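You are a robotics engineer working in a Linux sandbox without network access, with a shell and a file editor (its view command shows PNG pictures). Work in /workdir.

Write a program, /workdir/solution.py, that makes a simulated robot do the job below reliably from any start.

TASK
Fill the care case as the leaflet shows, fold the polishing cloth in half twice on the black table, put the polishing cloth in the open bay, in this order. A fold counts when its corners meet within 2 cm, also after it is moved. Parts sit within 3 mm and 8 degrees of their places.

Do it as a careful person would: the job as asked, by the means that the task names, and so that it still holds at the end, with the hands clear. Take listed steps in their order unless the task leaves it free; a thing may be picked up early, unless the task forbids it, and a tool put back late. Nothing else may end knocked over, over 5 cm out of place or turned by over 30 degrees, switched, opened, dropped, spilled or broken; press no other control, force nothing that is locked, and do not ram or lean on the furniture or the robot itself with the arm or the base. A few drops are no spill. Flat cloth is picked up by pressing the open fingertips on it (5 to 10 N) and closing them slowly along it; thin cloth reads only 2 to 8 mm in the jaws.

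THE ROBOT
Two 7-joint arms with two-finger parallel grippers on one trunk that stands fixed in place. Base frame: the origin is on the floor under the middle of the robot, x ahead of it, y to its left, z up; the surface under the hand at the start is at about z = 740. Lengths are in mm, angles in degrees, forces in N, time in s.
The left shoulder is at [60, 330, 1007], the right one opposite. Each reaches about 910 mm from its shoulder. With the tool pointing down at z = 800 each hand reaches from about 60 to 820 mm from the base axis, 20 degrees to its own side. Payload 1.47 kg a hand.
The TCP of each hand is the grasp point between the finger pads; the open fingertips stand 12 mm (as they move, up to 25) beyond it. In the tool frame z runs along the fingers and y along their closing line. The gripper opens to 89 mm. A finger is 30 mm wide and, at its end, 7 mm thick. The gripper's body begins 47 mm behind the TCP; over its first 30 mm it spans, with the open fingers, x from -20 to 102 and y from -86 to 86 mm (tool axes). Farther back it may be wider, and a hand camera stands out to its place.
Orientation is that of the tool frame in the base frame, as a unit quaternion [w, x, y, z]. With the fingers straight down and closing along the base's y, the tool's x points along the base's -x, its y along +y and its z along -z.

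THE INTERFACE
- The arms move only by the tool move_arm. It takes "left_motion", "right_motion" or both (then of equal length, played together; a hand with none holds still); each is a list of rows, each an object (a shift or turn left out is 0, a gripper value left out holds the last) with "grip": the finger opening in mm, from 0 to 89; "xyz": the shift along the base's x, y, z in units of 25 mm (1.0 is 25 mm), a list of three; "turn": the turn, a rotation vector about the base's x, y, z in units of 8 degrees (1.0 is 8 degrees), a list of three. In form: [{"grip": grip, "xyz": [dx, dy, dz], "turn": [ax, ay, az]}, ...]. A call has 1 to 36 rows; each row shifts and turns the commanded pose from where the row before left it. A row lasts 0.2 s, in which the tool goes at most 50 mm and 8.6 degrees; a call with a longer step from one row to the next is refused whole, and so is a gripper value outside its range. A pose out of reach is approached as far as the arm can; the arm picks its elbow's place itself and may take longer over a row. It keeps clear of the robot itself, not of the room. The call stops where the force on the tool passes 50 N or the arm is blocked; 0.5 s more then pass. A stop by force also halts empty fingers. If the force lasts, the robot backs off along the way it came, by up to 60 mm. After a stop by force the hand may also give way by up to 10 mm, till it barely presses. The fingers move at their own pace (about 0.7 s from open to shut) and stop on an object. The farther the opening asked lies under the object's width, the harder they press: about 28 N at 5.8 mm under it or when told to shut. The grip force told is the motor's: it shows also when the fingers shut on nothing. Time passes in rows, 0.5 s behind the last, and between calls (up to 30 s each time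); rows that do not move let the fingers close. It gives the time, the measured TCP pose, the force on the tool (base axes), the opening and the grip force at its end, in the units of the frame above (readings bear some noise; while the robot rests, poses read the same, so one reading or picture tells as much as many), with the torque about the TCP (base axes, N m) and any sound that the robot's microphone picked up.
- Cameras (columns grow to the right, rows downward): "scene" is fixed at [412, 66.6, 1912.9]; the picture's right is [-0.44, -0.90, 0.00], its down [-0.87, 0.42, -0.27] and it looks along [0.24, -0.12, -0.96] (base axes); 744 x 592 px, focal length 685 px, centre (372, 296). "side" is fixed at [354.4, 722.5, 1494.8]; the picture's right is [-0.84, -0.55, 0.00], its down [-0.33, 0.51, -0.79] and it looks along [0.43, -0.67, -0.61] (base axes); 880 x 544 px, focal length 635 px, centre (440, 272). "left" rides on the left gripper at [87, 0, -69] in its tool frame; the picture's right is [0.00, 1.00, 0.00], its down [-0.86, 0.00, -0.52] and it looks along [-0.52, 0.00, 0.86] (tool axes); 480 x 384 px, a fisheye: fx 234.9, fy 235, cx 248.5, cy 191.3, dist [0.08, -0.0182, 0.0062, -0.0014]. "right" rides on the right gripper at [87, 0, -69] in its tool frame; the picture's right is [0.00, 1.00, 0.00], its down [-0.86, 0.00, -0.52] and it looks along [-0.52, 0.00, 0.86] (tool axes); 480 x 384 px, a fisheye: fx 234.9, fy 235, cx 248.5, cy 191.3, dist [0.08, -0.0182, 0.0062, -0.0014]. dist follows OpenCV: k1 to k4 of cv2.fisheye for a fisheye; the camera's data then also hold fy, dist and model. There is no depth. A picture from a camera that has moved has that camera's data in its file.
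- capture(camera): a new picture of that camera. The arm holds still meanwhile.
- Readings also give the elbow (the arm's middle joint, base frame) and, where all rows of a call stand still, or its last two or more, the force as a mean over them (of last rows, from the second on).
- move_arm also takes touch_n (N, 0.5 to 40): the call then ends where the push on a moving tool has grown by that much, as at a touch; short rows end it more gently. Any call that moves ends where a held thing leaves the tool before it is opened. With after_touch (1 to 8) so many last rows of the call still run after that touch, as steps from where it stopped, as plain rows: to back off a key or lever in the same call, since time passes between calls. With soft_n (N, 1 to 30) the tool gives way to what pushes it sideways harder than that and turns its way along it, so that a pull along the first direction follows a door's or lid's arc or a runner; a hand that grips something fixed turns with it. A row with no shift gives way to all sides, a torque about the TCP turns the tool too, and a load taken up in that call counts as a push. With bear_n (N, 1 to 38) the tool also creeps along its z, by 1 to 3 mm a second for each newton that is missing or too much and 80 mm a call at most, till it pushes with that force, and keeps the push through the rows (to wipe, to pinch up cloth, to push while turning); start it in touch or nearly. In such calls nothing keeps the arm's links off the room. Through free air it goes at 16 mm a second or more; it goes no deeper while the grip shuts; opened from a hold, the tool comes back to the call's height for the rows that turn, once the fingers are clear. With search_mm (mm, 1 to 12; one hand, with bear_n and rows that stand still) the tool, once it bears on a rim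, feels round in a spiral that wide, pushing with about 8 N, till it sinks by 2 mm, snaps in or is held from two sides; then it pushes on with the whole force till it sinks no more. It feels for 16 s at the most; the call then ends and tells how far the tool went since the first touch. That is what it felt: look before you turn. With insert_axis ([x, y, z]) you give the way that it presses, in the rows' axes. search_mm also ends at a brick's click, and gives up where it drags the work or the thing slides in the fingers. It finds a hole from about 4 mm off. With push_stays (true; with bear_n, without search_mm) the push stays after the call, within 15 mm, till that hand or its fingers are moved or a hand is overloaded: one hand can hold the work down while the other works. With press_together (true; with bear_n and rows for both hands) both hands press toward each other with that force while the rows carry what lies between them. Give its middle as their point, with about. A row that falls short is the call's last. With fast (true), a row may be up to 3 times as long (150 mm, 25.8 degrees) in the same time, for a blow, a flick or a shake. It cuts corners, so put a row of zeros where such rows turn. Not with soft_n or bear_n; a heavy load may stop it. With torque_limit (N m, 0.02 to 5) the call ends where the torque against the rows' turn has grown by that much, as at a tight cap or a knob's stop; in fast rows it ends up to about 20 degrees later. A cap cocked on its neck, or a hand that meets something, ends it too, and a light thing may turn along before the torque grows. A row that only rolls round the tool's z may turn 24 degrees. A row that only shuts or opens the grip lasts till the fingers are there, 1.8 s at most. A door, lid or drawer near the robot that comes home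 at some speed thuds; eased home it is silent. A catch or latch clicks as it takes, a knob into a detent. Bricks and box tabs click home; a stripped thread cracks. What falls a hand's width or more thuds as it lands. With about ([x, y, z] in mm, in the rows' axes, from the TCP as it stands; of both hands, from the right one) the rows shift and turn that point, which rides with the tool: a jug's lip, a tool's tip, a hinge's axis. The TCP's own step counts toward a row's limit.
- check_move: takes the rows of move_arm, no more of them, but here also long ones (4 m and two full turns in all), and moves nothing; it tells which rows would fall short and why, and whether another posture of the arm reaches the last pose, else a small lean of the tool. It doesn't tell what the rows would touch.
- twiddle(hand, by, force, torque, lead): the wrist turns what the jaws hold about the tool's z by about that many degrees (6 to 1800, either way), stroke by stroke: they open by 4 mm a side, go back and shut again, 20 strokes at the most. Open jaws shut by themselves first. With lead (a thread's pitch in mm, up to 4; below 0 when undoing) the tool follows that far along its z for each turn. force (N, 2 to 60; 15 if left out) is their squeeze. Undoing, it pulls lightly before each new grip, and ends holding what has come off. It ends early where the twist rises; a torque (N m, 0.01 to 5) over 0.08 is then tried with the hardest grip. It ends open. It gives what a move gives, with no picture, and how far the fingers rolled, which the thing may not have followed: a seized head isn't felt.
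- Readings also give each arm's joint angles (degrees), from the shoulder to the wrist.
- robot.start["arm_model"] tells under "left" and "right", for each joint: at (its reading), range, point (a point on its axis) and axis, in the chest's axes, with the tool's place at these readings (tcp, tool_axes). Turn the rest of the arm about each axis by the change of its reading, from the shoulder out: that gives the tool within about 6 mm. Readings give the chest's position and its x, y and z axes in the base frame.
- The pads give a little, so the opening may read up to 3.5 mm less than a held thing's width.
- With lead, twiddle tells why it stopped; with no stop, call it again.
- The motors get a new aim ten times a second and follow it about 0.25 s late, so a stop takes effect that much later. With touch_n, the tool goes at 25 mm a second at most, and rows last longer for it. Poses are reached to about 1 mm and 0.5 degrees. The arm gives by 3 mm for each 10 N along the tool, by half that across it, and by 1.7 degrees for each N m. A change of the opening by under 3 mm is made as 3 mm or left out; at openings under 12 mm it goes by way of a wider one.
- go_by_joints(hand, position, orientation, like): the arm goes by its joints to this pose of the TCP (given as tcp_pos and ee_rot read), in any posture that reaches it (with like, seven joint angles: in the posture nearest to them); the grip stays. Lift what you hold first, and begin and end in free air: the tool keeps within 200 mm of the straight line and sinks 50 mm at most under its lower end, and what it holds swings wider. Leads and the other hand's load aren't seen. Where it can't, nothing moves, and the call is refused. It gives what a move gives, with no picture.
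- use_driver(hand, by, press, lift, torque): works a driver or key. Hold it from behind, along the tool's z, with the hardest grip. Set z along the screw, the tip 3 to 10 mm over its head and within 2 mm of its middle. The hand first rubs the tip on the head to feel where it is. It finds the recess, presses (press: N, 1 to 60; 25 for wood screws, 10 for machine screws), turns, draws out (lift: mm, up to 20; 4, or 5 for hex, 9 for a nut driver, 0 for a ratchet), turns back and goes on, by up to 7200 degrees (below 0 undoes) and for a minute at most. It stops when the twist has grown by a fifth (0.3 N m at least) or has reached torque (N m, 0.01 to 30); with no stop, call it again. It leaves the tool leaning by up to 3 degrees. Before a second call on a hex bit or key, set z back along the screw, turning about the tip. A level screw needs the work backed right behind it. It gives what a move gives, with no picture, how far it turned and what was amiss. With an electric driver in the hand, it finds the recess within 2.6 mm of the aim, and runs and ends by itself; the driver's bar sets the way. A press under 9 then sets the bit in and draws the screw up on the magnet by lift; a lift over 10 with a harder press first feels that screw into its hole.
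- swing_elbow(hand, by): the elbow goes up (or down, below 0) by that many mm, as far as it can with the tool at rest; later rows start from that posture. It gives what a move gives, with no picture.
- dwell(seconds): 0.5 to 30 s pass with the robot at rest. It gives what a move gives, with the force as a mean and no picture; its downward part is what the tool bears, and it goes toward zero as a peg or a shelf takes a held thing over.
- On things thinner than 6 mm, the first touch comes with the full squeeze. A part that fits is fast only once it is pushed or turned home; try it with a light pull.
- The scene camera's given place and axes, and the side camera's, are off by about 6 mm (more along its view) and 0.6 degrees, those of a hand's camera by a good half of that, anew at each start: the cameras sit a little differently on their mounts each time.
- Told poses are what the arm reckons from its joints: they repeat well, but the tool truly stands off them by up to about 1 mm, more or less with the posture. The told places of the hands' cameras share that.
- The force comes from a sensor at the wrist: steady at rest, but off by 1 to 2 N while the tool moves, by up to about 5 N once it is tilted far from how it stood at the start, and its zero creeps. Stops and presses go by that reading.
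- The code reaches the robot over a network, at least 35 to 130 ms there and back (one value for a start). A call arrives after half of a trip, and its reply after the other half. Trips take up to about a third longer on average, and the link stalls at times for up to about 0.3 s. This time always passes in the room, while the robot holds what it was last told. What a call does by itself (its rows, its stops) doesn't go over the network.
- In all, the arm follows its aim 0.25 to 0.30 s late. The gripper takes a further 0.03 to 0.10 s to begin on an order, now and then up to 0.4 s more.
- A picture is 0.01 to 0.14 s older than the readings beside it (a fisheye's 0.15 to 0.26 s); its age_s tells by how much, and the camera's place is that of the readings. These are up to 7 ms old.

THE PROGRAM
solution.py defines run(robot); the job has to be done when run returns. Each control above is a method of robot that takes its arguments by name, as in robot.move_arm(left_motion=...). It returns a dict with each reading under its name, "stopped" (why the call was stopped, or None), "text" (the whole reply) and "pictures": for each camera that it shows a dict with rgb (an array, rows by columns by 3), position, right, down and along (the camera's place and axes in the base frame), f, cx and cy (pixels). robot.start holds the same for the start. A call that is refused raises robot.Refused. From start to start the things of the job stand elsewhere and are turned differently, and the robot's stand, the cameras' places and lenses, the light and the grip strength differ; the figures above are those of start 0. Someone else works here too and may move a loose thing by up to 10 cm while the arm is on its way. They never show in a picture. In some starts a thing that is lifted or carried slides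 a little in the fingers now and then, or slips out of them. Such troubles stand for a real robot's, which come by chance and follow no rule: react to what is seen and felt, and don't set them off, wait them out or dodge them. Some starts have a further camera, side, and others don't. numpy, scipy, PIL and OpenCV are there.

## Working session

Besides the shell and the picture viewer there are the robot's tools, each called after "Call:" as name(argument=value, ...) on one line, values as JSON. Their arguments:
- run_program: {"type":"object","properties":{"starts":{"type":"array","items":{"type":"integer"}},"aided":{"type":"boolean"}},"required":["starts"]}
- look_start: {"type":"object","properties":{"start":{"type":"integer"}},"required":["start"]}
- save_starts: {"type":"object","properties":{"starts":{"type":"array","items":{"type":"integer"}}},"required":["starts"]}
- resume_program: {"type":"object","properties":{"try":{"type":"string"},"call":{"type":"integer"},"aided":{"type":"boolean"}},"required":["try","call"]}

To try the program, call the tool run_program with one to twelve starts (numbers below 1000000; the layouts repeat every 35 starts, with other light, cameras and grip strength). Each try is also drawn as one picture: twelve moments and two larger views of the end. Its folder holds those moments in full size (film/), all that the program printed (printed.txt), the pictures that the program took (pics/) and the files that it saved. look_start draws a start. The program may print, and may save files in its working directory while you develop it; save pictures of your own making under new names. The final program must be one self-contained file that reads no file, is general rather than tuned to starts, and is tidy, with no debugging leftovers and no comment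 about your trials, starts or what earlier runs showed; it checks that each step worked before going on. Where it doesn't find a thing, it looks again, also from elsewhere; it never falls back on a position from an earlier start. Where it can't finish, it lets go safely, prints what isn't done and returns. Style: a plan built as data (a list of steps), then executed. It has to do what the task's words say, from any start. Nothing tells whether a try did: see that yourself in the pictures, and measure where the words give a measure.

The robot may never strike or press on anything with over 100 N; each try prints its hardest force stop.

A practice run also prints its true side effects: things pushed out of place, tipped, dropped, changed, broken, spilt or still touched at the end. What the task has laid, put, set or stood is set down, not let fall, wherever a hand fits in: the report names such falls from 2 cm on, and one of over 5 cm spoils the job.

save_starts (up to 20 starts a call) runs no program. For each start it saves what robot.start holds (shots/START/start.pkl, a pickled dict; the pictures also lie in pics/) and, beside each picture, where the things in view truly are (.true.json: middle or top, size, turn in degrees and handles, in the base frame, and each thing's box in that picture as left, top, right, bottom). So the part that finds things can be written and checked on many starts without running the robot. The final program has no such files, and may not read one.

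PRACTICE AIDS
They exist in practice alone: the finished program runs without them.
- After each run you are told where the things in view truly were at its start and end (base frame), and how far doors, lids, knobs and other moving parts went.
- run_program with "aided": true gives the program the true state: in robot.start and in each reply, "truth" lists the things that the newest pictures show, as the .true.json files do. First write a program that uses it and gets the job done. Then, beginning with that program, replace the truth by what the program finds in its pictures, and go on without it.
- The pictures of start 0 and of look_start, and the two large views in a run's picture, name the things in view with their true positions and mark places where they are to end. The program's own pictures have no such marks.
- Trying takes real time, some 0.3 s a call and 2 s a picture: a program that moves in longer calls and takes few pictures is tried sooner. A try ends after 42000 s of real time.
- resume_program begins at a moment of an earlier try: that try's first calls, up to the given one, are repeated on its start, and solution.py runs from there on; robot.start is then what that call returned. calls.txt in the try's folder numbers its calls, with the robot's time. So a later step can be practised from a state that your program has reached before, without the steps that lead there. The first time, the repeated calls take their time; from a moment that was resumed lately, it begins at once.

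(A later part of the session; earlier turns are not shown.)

View /workdir/view/a.png

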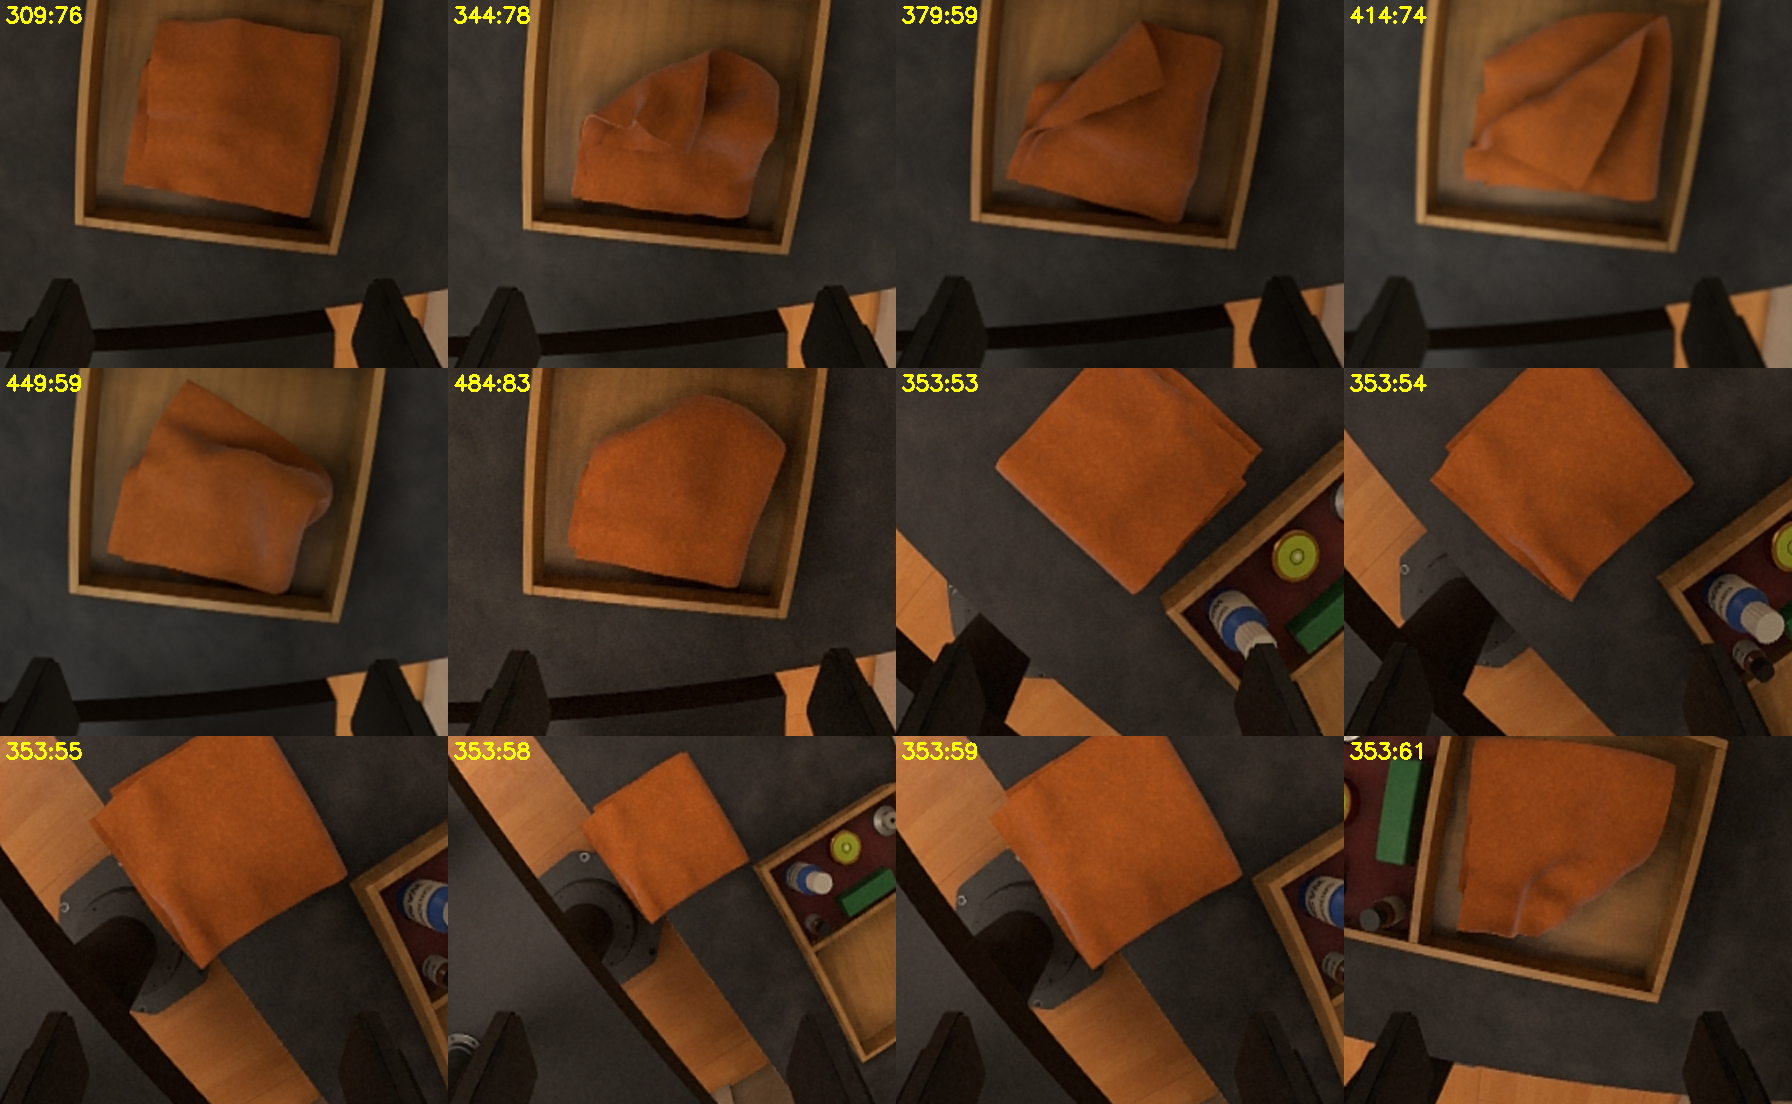

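```bash
cd /workdir; ls; cat b.sh; wc -l src/*
```

```text
__pycache__
b.sh
build.sh
exp
pics
runs
shots
solution.py
src
start0
tools
view
#!/bin/bash
cd /workdir; ./build.sh src/a_base.py src/b_body.py src/c_sight.py src/c_sight2.py src/d_bench.py src/e_parts.py src/f_cloth.py src/g_plan.py "$@"
   190 src/a_base.py
   267 src/b_body.py
   423 src/c_sight.py
   370 src/c_sight2.py
   150 src/d_bench.py
   521 src/e_parts.py
   716 src/f_cloth.py
    70 src/g_plan.py
  2707 total
```

```bash
cd /workdir; cat src/f_cloth.py src/g_plan.py
```

```text
# ---------------------------------------------------------------- the cloth

CLOTH_Z = TABLE_Z + 1.0
CORNER_GAP, CORNER_FORCE, CORNER_DEPTH, CORNER_MARGIN = 44.0, 7.0, 38.0, 17.0
RIDGE_GAP, RIDGE_FORCE, RIDGE_LEAN = 44.0, 10.0, 22.0
HANG_Z = 1050.0
FINGER_END = 7.0
ONE_LAYER, FOUR_LAYERS = 3.3, 3.6
PATIENCE = 2
VIEW_DISTANCE = {1: 470.0, 2: 420.0, 4: 300.0}
OVERHANG, CLAMP_SPACING = 22.0, 120.0
CLAMP_LEANS = [(ahead, aside) for ahead in range(32, 7, -3) for aside in (0, 7, 12)]
FAIR_LEAN, GOOD_LEAN = 20, 29
FLAP_FALL, CLAMP_DRAG, LAY_HEIGHT, ARC_POWER, LAY_LEAN = 12.5, 12.0, 14.0, 1.5, 20


@dataclass(frozen=True)
class Hold:
    """A way to pinch a corner, the hand's bearing once the cloth hangs, and the way (along x) in which it is laid."""
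    pose: Pose
    yaw: float
    way: float
    cost: float


@dataclass(frozen=True)
class Grasp:
    """Holds for both hands. Where they are in each other's way, one pinches first and then leans aside."""
    holds: dict
    spacing: float
    aside: dict


def jaw_pose(lower_tip, yaw, lean, gap):
    """The pose of a hand that leans along x and has its lower fingertip at a place."""
    closing = np.array([np.cos(np.radians(lean[0])), 0.0, np.sin(np.radians(lean[0]))])
    return Pose.by_tip(lower_tip + closing * gap / 2, yaw, lean, gap).raised(FINGER_END * closing[2] + lean[1] / 8.0)


class Cloth:
    """Spreads, folds and stows the cloth."""

    def __init__(self, bench):
        self.bench, self.body = bench, bench.body
        self.seen = None
        self.expected, self.layers = None, 1
        self.doubtful = []
        self.patience, self.least_slack, self.pull_way = 0, np.inf, 1
        self.best_cover, self.idle_rounds = 0.0, 0
        self.eared_rounds, self.eared_hangs, self.strokes = 0, 0, 0
        self.lengths = None
        self.open_side, self.faces_edge = 1.0, False
        self.slides, self.stranded, self.overhang = 0, False, OVERHANG

    @cached_property
    def middle(self):
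        """The middle of a free patch of table, left of the case, on which both hands can work the cloth."""
        room = self.bench.room
        first = np.array([room.near + 180.0, max(self.bench.things["case"][:, 1].max() + 235.0, 20.0)])
        places = first + np.array(list(itertools.product(range(0, 80, 10), range(0, 320, 10))))
        patch = Grid([10.0, 0.0], np.array([190.0, 215.0]), 10.0).xy.reshape(-1, 2)
        intrusion = np.maximum(-room.off_leaflet(at(places[:, None] + patch, TABLE_Z)).min(1), 0.0)
        return places[np.argmin(6.0 * intrusion + 0.3 * np.abs(places - [440.0, 0.0]).sum(1))]

    @cached_property
    def hand(self):
        """The hand that clamps the cloth: the right one at the near edge; if the robot's stand is too close to that, the left."""
        return "right" if self.bench.room.near > STAND_FRONT + 65.0 else "left"

    @cached_property
    def lane(self):
        """The y of the strip of table that is as nearly between the arms as the case allows."""
        rim = self.bench.things["case"]
        return float(np.max(rim[rim[:, 0] < self.bench.room.near + 320.0, 1] + 90.0, initial=0.0))

    @property
    def edge(self):
        """The place at the table's edge where the cloth is clamped, facing the table. The folded cloth is worked in this frame."""
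        room = self.bench.room
        if self.hand == "left":
            return Frame(np.array([room.near + 235.0, room.left]), -90.0)
        return Frame(np.array([room.near, self.lane]), 0.0)

    @property
    def bay(self):
        case = self.bench.room.case
        return Frame(case.to_room([0.0, BAY_Y]), case.yaw)

    # -- looking

    def expect(self, xy, layers=1):
        """The cloth has been handled; the next look at it goes to this place, if one is known."""
        self.seen, self.expected, self.layers = None, xy, layers

    @property
    def sheet(self):
        self.seen = self.seen or self.survey()
        return self.seen

    def survey(self):
        """Look at the whole cloth with the right hand's camera."""
        body, room = self.body, self.bench.room
        for farther in (0.0, 40.0, 80.0, 120.0):
            if self.expected is None:
                outline, _ = find_cloth(self.bench.overlook(), room, cell=2.0)
                self.expected = self.middle if outline is None else box_around(outline)[0].xy
            floor = FLOOR_Z if room.case.outside(self.expected, CASE_HALF) < 0.0 else TABLE_Z
            level = floor + max(3.0, 1.6 * self.layers)
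            body.park(["left"])
            view = body.look_from("right", body.viewpoint("right", at(self.expected, level), VIEW_DISTANCE[self.layers] + farther))
            outline, whole = find_cloth(view, room, level)
            if whole:
                return Sheet(view, outline)
            self.expect(None if outline is None else box_around(outline)[0].xy)
        raise Trouble("the cloth is not wholly in view")

    @property
    def from_edge(self):
        return Sheet(self.sheet.view, self.edge.to_local(self.sheet.outline))

    @property
    def at_edge(self):
        return self.from_edge.tips[:, 0].min() < (8.0 if self.hand == "left" else -5.0)

    @property
    def corners(self):
        """The folded cloth's corners. An end that stands over the table's edge looks short, and is reckoned from the other."""
        corners = self.from_edge.vertices
        sides = corners[[0, 3]] - corners[1:3]
        seen = np.linalg.norm(sides, axis=1)
        if self.lengths is None or not self.at_edge:
            self.lengths = seen
        corners[[0, 3]] = corners[1:3] + sides * np.maximum(self.lengths / seen, 1.0)[:, None]
        return corners

    def lies_flat(self):
        """While smoothing still helps, less slack is put up with; a dog-ear only once it has outlasted many rounds."""
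        if self.sheet.has_dog_ear and self.eared_rounds < 32:
            return False
        if self.patience:
            return np.abs(self.sheet.lacks).max() < 7.0 and abs(self.sheet.shear) < 6.0
        return misfit(self.sheet.whole_tips, [CLOTH, CLOTH[::-1]]) < 9.5

    def lies_folded(self, sizes, play):
        """A fold that was found good is judged less strictly while the cloth has only been slid since.

        One that lies where it can't be slid is of no use.
        """
        if self.stranded:
            return False
        play += 8.0 * bool(self.slides)
        corners = self.corners if self.lengths is not None and self.at_edge else self.sheet.tips
        return misfit(corners, sizes + [size[::-1] for size in sizes]) < play

    def lies_halved(self):
        return self.lies_folded([size / [2, 1] + [-2.0, 3.0] for size in (CLOTH, CLOTH[::-1])], 14.0)

    def lies_quartered(self):
        return self.lies_folded([CLOTH / 2 - 2.0], 18.0)

    def owed_turn(self, layers):
        """The turn that brings the chosen end of the halved cloth, or the four corners of the folded one, toward the edge."""
        length, width = self.from_edge.sides[:2]
        if layers == 2 and width > length:
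            return self.open_side * 90.0
        return 0.0 if self.faces_edge else 180.0

    def overhangs(self, layers):
        """Whether the cloth lies square before the edge, with one end standing evenly over it.

        A cloth that many slides have not set right is judged less and less strictly.
        """
        room = self.bench.room
        room.near, room.left = [room.near, room.left] + find_edge(self.sheet.view, self.edge)
        if self.owed_turn(layers) or not (self.lies_halved() if layers == 2 else self.lies_quartered()):
            return False
        lacks = self.overhang + self.corners[[0, 3], 0]
        misses = np.abs([lacks.mean() / 5.0, np.ptp(lacks) / 8.0, self.corners[:, 1].mean() / 12.0])
        return misses.max() < 1.0 + 0.2 * max(self.slides - 4, 0)

    def lies_in_bay(self):
        return self.sheet.cover < 0.34 and self.bay.outside(self.sheet.centre, BAY_HALF / 2) < 0.0

    def clears_walls(self):
        return self.lies_in_bay() and self.bay.outside(self.sheet.outline, BAY_HALF).max() < 4.0

    # -- handling

    def rub(self, gap, stages, force):
        """Bear on the cloth while the hands go through stages, each an opening and the poses at its end."""
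        poses, grips = {h: [self.body.aim[h]] for h in stages[0][1]}, [gap]
        for end_gap, ends in stages:
            begins, begin_gap = {h: p[-1] for h, p in poses.items()}, grips[-1]
            count = max(abs(end_gap - begin_gap) / 7.7, *(max(norm(p.pos[:2] - begins[h].pos[:2]) / 10.0,
                                                              abs(p.yaw - begins[h].yaw) / 5.0) for h, p in ends.items()))
            for share in np.linspace(0.0, 1.0, int(np.clip(np.ceil(count), 2, 28 // len(stages))) + 1)[1:]:
                grips.append(begin_gap + share * (end_gap - begin_gap))
                for hand, end in ends.items():
                    poses[hand].append(begins[hand].toward(end.at_height(begins[hand].pos[2]), share))
        self.body.press({h: [p.raised(tip_length(g)) for p, g in zip(way + way[-1:] * 2, grips + grips[-1:] * 2)]
                         for h, way in poses.items()}, grips + grips[-1:] * 2, force)

    def pinch(self, poses, gap, force):
        """Press the open fingertips on the cloth, close them along it and lift a little."""
        body = self.body
        self.bench.approach(poses, gap, self.travel_height(poses))
        self.rub(gap, [(0.0, poses)], force)
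        body.move({h: Pose.by_tip(p.tip(gap), p.yaw, p.lean).raised(20.0) for h, p in poses.items()}, speed=60.0, rest=2)
        if not all(self.holds(h) for h in poses):
            raise Trouble("the fingers closed without the cloth")

    def travel_height(self, poses):
        from_afar = any(norm(self.body.aim[h].pos[:2] - p.pos[:2]) > 100.0 for h, p in poses.items())
        return CLEAR_Z if from_afar else TABLE_Z + 60.0

    def holds(self, hand):
        return 0.7 < self.body.gap(hand) < 22.0

    def carry(self, ways, speed, **options):
        """Take the fingertips along ways, each a list of places with the hand's bearing there."""
        return self.body.move({h: [self.body.reaching(h, tip, yaw) for tip, yaw in way] for h, way in ways.items()},
                              speed=speed, **options)

    def carry_both(self, stations, y, yaws, speed, leans=None, **options):
        """Take both hands side by side through stations, each an x, a height and a spacing."""
        stations = stations[:1] + [station for a, b in itertools.pairwise(stations) for station in np.linspace(a, b, 4)[1:]]
        return self.body.move({h: [self.body.reaching(h, [x, y + SIDE[h] * spacing / 2, z], yaws[h],
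                                                      lean=leans[h] if leans else np.zeros(2))
                                   for x, z, spacing in stations] for h in HANDS}, speed=speed, **options)

    def let_go(self):
        """Lay down what is held of the cloth on the free patch, and lift the hands off it."""
        body = self.body
        self.expect(None)
        tips = {h: body.aim[h].tip() for h in HANDS if self.holds(h)}
        try:
            if any(tip[2] > TABLE_Z + 45.0 or not self.bench.room.free(tip, 10.0) for tip in tips.values()):
                here, there = np.mean(list(tips.values()), 0)[:2], self.middle + [60.0, 0.0]
                way = [(here, 1010.0), (there - [130.0, 0.0], 1010.0), (there, TABLE_Z + 20.0)]
                self.faces_edge = False
                body.park([h for h in HANDS if h not in tips])
                self.carry({h: [(at(tip[:2] + xy - here, z), body.aim[h].yaw) for xy, z in way] for h, tip in tips.items()}, 160.0)
        finally:
            if tips:
                body.set_grip(list(tips), [45.0])
        body.rise(HANDS, CLEAR_Z)

    # -- spreading it

    def open_out(self):
        """One round toward a flat cloth: smooth it if little is amiss, else hang it by two places and lay it anew.

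        A dog-ear that neither strokes nor hanging take out lies underneath, so the cloth is then laid on its other face.
        """
        cover, eared = self.sheet.cover, bool(self.sheet.dog_ears) or (self.sheet.cover > 0.9 and self.sheet.has_dog_ear)
        self.lengths, self.slides, self.stranded, self.overhang = None, 0, False, OVERHANG
        self.eared_rounds += eared
        if self.eared_rounds >= 3 and self.strokes < 2 and self.draw(self.ear_strokes()):
            self.strokes, self.patience, self.least_slack = self.strokes + 1, PATIENCE, np.inf
            return
        if self.patience and cover > 0.7:
            self.smooth()
            return
        self.patience, self.strokes, self.eared_hangs = 0, 0, self.eared_hangs + eared
        self.best_cover, self.idle_rounds = (cover, 0) if cover > self.best_cover + 0.02 else (self.best_cover, self.idle_rounds + 1)
        stuck = self.idle_rounds >= 3 and cover < 0.7
        grasp = None if stuck or self.bench.room.case.outside(self.sheet.centre, CASE_HALF) < 0.0 else self.choose_grasp()
        if grasp is None:
            self.best_cover = 0.0
            self.fetch()
            return
        if eared and self.eared_hangs % 3 == 0:
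            grasp = replace(grasp, holds={h: replace(hold, way=-hold.way) for h, hold in grasp.holds.items()})
        poses = {h: hold.pose for h, hold in grasp.holds.items()}
        self.doubtful += [(pose.tip()[:2], 0.5) for pose in poses.values()]
        for hand, aside in grasp.aside.items():
            self.body.park([OTHER[hand]])
            self.pinch({hand: poses.pop(hand)}, CORNER_GAP, CORNER_FORCE)
            self.body.move({hand: aside})
        self.pinch(poses, CORNER_GAP, CORNER_FORCE)
        self.lay(grasp.holds, self.hang(grasp))

    def fetch(self):
        """Pinch the cloth with one hand, wherever it lies, and lay it on the free patch."""
        room, sheet = self.bench.room, self.sheet
        in_case = room.case.outside(sheet.centre, CASE_HALF) < 0.0
        spots = at(np.linspace(sheet.centre, self.bay.xy, 4), FLOOR_Z + 1.0) if in_case else at(
            sheet.ring[::40] + [45.0 * unit(sheet.centre - xy) for xy in sheet.ring[::40]], CLOTH_Z)
        hand = "right" if in_case or sheet.centre[1] < 150.0 else "left"
        yaws = [(0, self.bay.yaw + turn) for turn in range(0, 360, 90)]
        pose = next((p for spot in spots if room.inside(spot) > 35.0
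                     for p in self.bench.stances(hand, spot, yaws, CORNER_GAP)), None)
        if pose is None:
            raise Trouble("the cloth is out of reach")
        self.body.park([OTHER[hand]])
        self.pinch({hand: pose}, CORNER_GAP, CORNER_FORCE)
        way = heading(-SIDE[hand] * 90.0)
        stations = [(pose.tip(), 1080.0), (self.middle - 110.0 * way - [30.0, 0.0], 1080.0),
                    (self.middle + 70.0 * way - [30.0, 0.0], TABLE_Z + 25.0)]
        self.carry({hand: [(at(xy, z), pose.yaw) for xy, z in stations]}, 200.0)
        self.set_down([hand], way)

< truncated lines 305-528 >
...       return
        self.stranded = True
        raise Trouble("the folded cloth is out of reach")

    def slide_to_edge(self, layers):
        """First bring the folded cloth up to the edge and turn it, wholly on the table; then push its end out over the edge."""
        edge, corners, turn = self.edge, self.corners, self.owed_turn(layers)
        here = Frame(corners.mean(0), bearing(corners[0] - corners[3]) - 90.0)
        if turn or here.xy[0] > 380.0:
            reach, rim = norm(corners[0] - corners[2]) / 2, edge.to_local(self.bench.things["case"])
            y = np.max(rim[rim[:, 0] < 560.0, 1] + reach + 8.0, initial=0.0)
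            there = Frame(np.array([reach + 5.0, y]), turn + 5.0 * np.sign(turn))
        else:
            there = Frame(np.array([norm(corners[[0, 3]].mean(0) - here.xy) - self.overhang, 0.0]), 0.0)
        here, there = edge.frame_in_room(here), edge.frame_in_room(there)
        lengthwise = (0.0, 180.0) if abs(turn) == 90.0 else (90.0, -90.0)
        self.slide(here, there, lengthwise if layers == 2 else (-45.0, 45.0, -135.0, 135.0), CLOTH_Z + layers)
        self.expect(there.xy, layers)
        self.lengths, self.faces_edge, self.slides = None if turn else self.lengths, True, self.slides + 1

    def clamp_paths(self, grips, lean):
        """The poses and openings with which hands, each at a y and with a bearing, get at the overhanging end.

        The lower finger goes down before the end and comes up under it; then the upper one closes on it.
        """
        depth = min(32.0, OPEN * np.sin(np.radians(lean[0])) - 7.0)
        back = max(self.overhang - depth * np.tan(np.radians(lean[0])), 5.0)
        stages = [*((-self.overhang - 10.0, z, OPEN) for z in (6.0, -depth / 2, -depth)), (-back - 8.0, -depth, OPEN),
                  *np.linspace([-back, -depth, OPEN], [-5.0, 0.0, 57.0], 5),
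                  *((-2.0, 0.0, gap) for gap in np.linspace(50.0, 15.0, 6)), (-3.0, 2.0, 7.0), (-4.0, 4.0, 0.0), (-4.0, 4.0, 0.0)]
        paths = {h: [Pose.by_tip([30.0, y, CLEAR_Z], yaw, [12.0, 0.0])]
                 + [jaw_pose(np.array([x, y, TABLE_Z + z]), yaw, lean, gap) for x, z, gap in stages] for h, (y, yaw) in grips.items()}
        return {h: list(map(self.edge.pose_in_room, path)) for h, path in paths.items()}, [gap for _, _, gap in stages]

    def clamp_lean(self, grips):
        """How far the hands can lean ahead at the table's edge, close as it is to the robot; zero if not far enough.

        A lean to the left as well takes the left wrist away from its shoulder.
        """
        return next((lean for lean in CLAMP_LEANS if self.body.could(
            {h: [path[k] for k in (0, 1, 3, 5, -1)] for h, path in self.clamp_paths(grips, lean)[0].items()})), (0, 0))

    def clamp(self, choices, enough, thickness=0.0):
        """Clamp the overhanging end by its faces with the first choice of grips that can lean enough; return it and its lean.

        An end that feels too thin has a short lower half, and is to be pushed farther out.
        """
        body = self.body
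        body.rise(HANDS, CLEAR_Z)
        body.park([h for h in HANDS if body.is_wound(h) or h not in choices[0]])
        lean, choice = max(((self.clamp_lean(grips), k) for k, grips in enumerate(choices)), key=lambda pair: min(pair[0][0], enough))
        if not any(lean):
            raise Trouble("no hand gets under the cloth at the table's edge")
        paths, gaps = self.clamp_paths(choices[choice], lean)
        body.move({h: path[0] for h, path in paths.items()}, grip=OPEN)
        body.move({h: path[1] for h, path in paths.items()}, speed=160.0)
        body.work({h: path[1:10] for h, path in paths.items()}, gaps[:9])
        body.work({h: path[10:] for h, path in paths.items()}, gaps[9:])
        thin = self.overhang == OVERHANG and any(body.gap(h) < thickness for h in paths)
        if thin or not all(self.holds(h) for h in paths):
            body.work({h: path[:0:-1] for h, path in paths.items()}, gaps[::-1])
            self.overhang = OVERHANG + 10.0 * bool(thickness)
            raise Trouble("the fingers did not get all of the cloth's layers")
        self.lengths, self.slides = None, 0
        return choice, lean[0]

    def unclamp(self, hands, way):
        """Open a little and draw the fingers out from under the cloth's end, which falls flat that way."""
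        body = self.body
        body.set_grip(hands, [26.0])
        body.move({h: [body.aim[h].shifted(at(along * way, up)) for along, up in ((20.0, 10.0), (24.0, 48.0))] for h in hands}, speed=80.0)
        body.rise(hands, CLEAR_Z)

    def quarter(self):
        """Clamp the halved cloth's near end, with both hands where they fit, and carry it over onto the far end."""
        body, edge, corners = self.body, self.edge, self.corners
        y, width = corners[[0, 3], 1].mean(), corners[0, 1] - corners[3, 1]
        length, flaps = (corners[1:3, 0] - corners[[0, 3], 0]).mean(), -corners[[0, 3], 0]
        both = {h: (y + SIDE[h] * CLAMP_SPACING / 2, SIDE[h] * 90.0) for h in HANDS}
        alone = {self.hand: (y + 45.0 * self.open_side, 90.0)}
        choices = [both, alone] if self.hand == "right" else [alone]
        choice, lean = self.clamp(choices, FAIR_LEAN)
        grips = choices[choice]

        def poses(stations, lowest=0.0):
            """Each station is an x, a height, a lean, a shift along y, and by how much the left corner leads.

            The right hand stays above a lowest height where its camera has to pass over the parts; its end then falls farther.
            """
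            return {h: [edge.pose_in_room(Pose.by_tip(np.add([x + lead * (place - y) / width, place + aside, TABLE_Z + z],
                                                             max(lowest * (h == "right") - z, 0.0) * np.array([-0.4, 0.0, 1.0])),
                                                      yaw - np.degrees(lead / width), [lean, 0.0]))
                        for x, z, lean, aside, lead in stations] for h, (place, yaw) in grips.items()}

        height, lying = length / 2 - OVERHANG + 8.0, edge.to_room(corners[1:3].mean(0))
        drawn = np.clip(lying @ [1.0, 0.5] - 600.0, 6.0, height - 44.0)
        start = -4.0 - drawn
        backs = [poses([(start, 8.0, lean, 0.0, 0.0)]) for lean in (min(lean, 20.0), 14.0, 8.0)]
        body.move(next(filter(body.could, backs), backs[-1]), speed=60.0, rest=2)
        if not all(self.holds(h) for h in grips):
            raise Trouble("the fingers closed without the cloth")
        top = start + height - 10.0
        body.move(poses([(start + 22.0, 32.0, 14.0, 0.0, 0.0), (top, height, 3.0, 0.0, 0.0)]), speed=100.0, rest=2)
        far = self.far_end(lying, top + 40.0)
        dragged_in = np.clip((corners[1:3, 0] - far[:, 0]).mean() - drawn - CLAMP_DRAG, 0.0, 15.0)
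        left, right = far[:, 0] - flaps - dragged_in - FLAP_FALL
        goal, aside, lead = (left + right) / 2, far[:, 1].mean() - y, left - right
        lean = next((-lean for lean in range(LAY_LEAN, -20, -2)
                     if all(body.spans(h, way[0]) for h, way in poses([(goal + 24.0, 62.0, -lean, aside, lead)]).items())), 20.0)
        angles = np.linspace(0.0, np.pi / 2, 9)[1:]
        arc = [(top + on * (goal - top), LAY_HEIGHT + up * (height - LAY_HEIGHT), 3.0 + on * (lean - 3.0), min(3.0 * on, 1.0) * aside, on * lead)
               for on, up in np.abs([np.sin(angles), np.cos(angles)]).T ** (2.0 / ARC_POWER)]
        onward = arc[-3:] + [(goal + 24.0, LAY_HEIGHT + 10.0, lean, aside, lead)]
        lowest = next((z for z in LAY_HEIGHT + np.arange(0.0, 30.0, 4.0) if self.bench.is_clear(poses(onward, z)[self.hand], 26.0)), 44.0)
        self.faces_edge = False
        body.move(poses(arc, lowest), speed=80.0)
        self.unclamp(list(grips), heading(edge.yaw))
        self.expect(edge.to_room(far.mean(0) - [75.0, 0.0]), 4)

    def far_end(self, about, beyond):
        """The left and right corner of the end that lies on the table about a place, while the other end is held up."""
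        body = self.body
        if self.hand == "right":
            view = body.look("right")
        else:
            view = body.look_from("right", body.viewpoint("right", at(about - 60.0 * heading(body.outward("right", about)), TABLE_Z), 340.0))
            body.park(["right"])
        outline, _ = find_cloth(view, self.bench.room, TABLE_Z + 3.0)
        outline = np.zeros((0, 2)) if outline is None else self.edge.to_local(outline)
        if (outline[:, 0] > beyond).sum() < 200:
            raise Trouble("the cloth's far end is not in view")
        return Sheet(view, outline[outline[:, 0] > beyond]).vertices[1:3]

    # -- stowing it

    def landings(self, aside):
        """The best way to draw the cloth over a wall into the bay with the camera to either side, the better one first.

        Each is the hand's bearing at the table's edge, the way in which it draws, and its poses on that way.
        """
        body, hand, options = self.body, self.hand, []
        slope = [(-200.0, RIM_Z + 160.0), (-190.0, RIM_Z + 100.0), (-150.0, RIM_Z + 35.0), (-105.0, RIM_Z - 5.0),
                 (-60.0, FLOOR_Z + 14.0), (0.0, FLOOR_Z + 13.0)]
        for turn, side, lean in itertools.product((0.0, 90.0, 180.0), (90.0, 90.0 + SIDE[hand] * 180.0), range(-15, 26, 5)):
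            way = heading(self.bay.yaw + turn)
            tip = at(self.bay.xy + 44.0 * way + aside * across(-way), FLOOR_Z + 13.0)
            out = body.outward(hand, tip)
            yaw = out + wrap(bearing(-way) + side - out)
            last = body.reaching(hand, tip + [0.0, 0.0, 30.0], yaw, lean=-lean * way).raised(-30.0)
            path = [body.lifted(hand, last.shifted(at(along * way, 0.0)), z - tip[2]) for along, z in slope]
            if (abs(yaw - out) < ROLL_RANGE and last.lean @ heading(out) < 26.0 and all(body.spans(hand, pose) for pose in path)
                    and min(self.bench.clearance(pose, 5.0) for pose in path) > 3.0
                    and min(self.bench.clearance(pose, 26.0) for pose in (last, last.shifted(at(20.0 * way, 10.0)))) > 3.0):
                cost = abs(last.lean @ way + 22.0) + abs(last.lean @ across(way)) + abs(yaw - side - self.edge.yaw) / 40.0
                options.append((cost, side, way, path))
        if not options:
            raise Trouble("the hand does not fit into the bay")
        options.sort(key=lambda option: option[0])
        return [next(option[1:] for option in options if option[1] == side) for side in dict.fromkeys(option[1] for option in options)]

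    def stow(self):
        """Clamp the folded cloth by its loose corners, draw it over the case's wall into the bay and leave it there."""
        body, hand, corners = self.body, self.hand, self.corners
        y = corners[3, 1] + 35.0 if self.open_side > 0.0 else corners[0, 1] - 35.0
        self.bench.check_case()
        landings = self.landings(y - corners[[0, 3], 1].mean())
        side, way, path = landings[self.clamp([{hand: (y, side)} for side, _, _ in landings], GOOD_LEAN, FOUR_LAYERS)[0]]
        hanging = Pose.by_tip(self.edge.to_local(body.aim[hand].tip()) + [90.0, 0.0, 135.0], side, [12.0, 0.0])
        body.move({hand: self.edge.pose_in_room(hanging)}, speed=120.0, rest=2)
        if not self.holds(hand):
            raise Trouble("the fingers closed without the cloth")
        lifted = body.aim[hand].raised(RIM_Z + 220.0 - body.aim[hand].tip()[2])
        above = body.reaching(hand, at(self.bay.xy, RIM_Z + 220.0), path[0].yaw)
        body.move({hand: lifted}, speed=160.0)
        if not body.could({hand: [above, *path]}):
            body.unwind(hand, lifted)
        body.move({hand: [above, path[0]]}, speed=160.0)
        body.move({hand: path[1:]}, speed=80.0)
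        if not self.holds(hand):
            raise Trouble("the cloth left the fingers")
        self.unclamp([hand], way)
        self.expect(self.bay.xy, 4)

    def centre_in_bay(self):
        """Slide the cloth to the bay's middle, square to its walls."""
        here = self.sheet.frame
        there = Frame(self.bay.xy, here.yaw + wrap(self.bay.yaw - here.yaw, 90.0))
        self.slide(here, there, (-45.0, 45.0, -135.0, 135.0), FLOOR_Z + 8.0)
        self.expect(there.xy, 4)


# ---------------------------------------------------------------- the plan

@dataclass(frozen=True)
class Step:
    """Work that is done until its check holds, so many times at most.

    A chained step starts from what the step before it achieved; if that is lost, the plan goes back to it.
    """
    name: str
    work: Callable
    check: Callable
    tries: int
    let_go: Callable
    chained: bool = False


def make_plan(bench):
    kit, cloth = Kit(bench), Cloth(bench)
    kit_step, cloth_step = partial(Step, let_go=kit.let_go), partial(Step, let_go=cloth.let_go, chained=True)
    return [
        kit_step("find the case", bench.find_case, lambda: bench.room is not None, 3),
        kit_step("find the parts", kit.take_stock, lambda: bool(kit.places), 2),
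        *(kit_step(f"seat the {part.name}", partial(kit.advance, part), partial(kit.is_seated, part), 20) for part in PARTS),
        cloth_step("spread the cloth", cloth.open_out, cloth.lies_flat, 55, chained=False),
        cloth_step("fold the cloth", cloth.halve, cloth.lies_halved, 6),
        cloth_step("slide the halved cloth to the edge", partial(cloth.slide_to_edge, 2), partial(cloth.overhangs, 2), 14),
        cloth_step("fold the cloth again", cloth.quarter, cloth.lies_quartered, 5),
        cloth_step("slide the folded cloth to the edge", partial(cloth.slide_to_edge, 4), partial(cloth.overhangs, 4), 14),
        cloth_step("put the cloth in the bay", cloth.stow, cloth.lies_in_bay, 5),
        cloth_step("draw the cloth off the bay's walls", cloth.centre_in_bay, cloth.clears_walls, 2)]


def attempt(action, name, *remedies):
    """The action's result. After a trouble it is false, and the remedies are tried till one of them gets through."""
    try:
        return action()
    except Exception as trouble:
        print(f"{name}: {trouble}")
    if remedies:
        attempt(remedies[0], "letting go", *remedies[1:])
    return False


def execute(plan):
    """Carry out the steps in their order. Returns those that are not done."""
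    def do(action, step):
        return attempt(action, step.name, step.let_go, step.let_go)

    tries_left, i = [step.tries for step in plan], 0
    while i < len(plan):
        step = plan[i]
        if do(step.check, step):
            i += 1
        elif not tries_left[i]:
            break
        elif step.chained and not do(plan[i - 1].check, plan[i - 1]):
            i -= 1
        else:
            tries_left[i] -= 1
            do(step.work, step)
    return plan[i:]


def run(robot):
    bench = Bench(robot)
    left_over = execute(make_plan(bench))
    attempt(bench.body.park, "take the hands away", bench.body.park)
    print("Not done: " + "; ".join(step.name for step in left_over) if left_over else "All done.")
```

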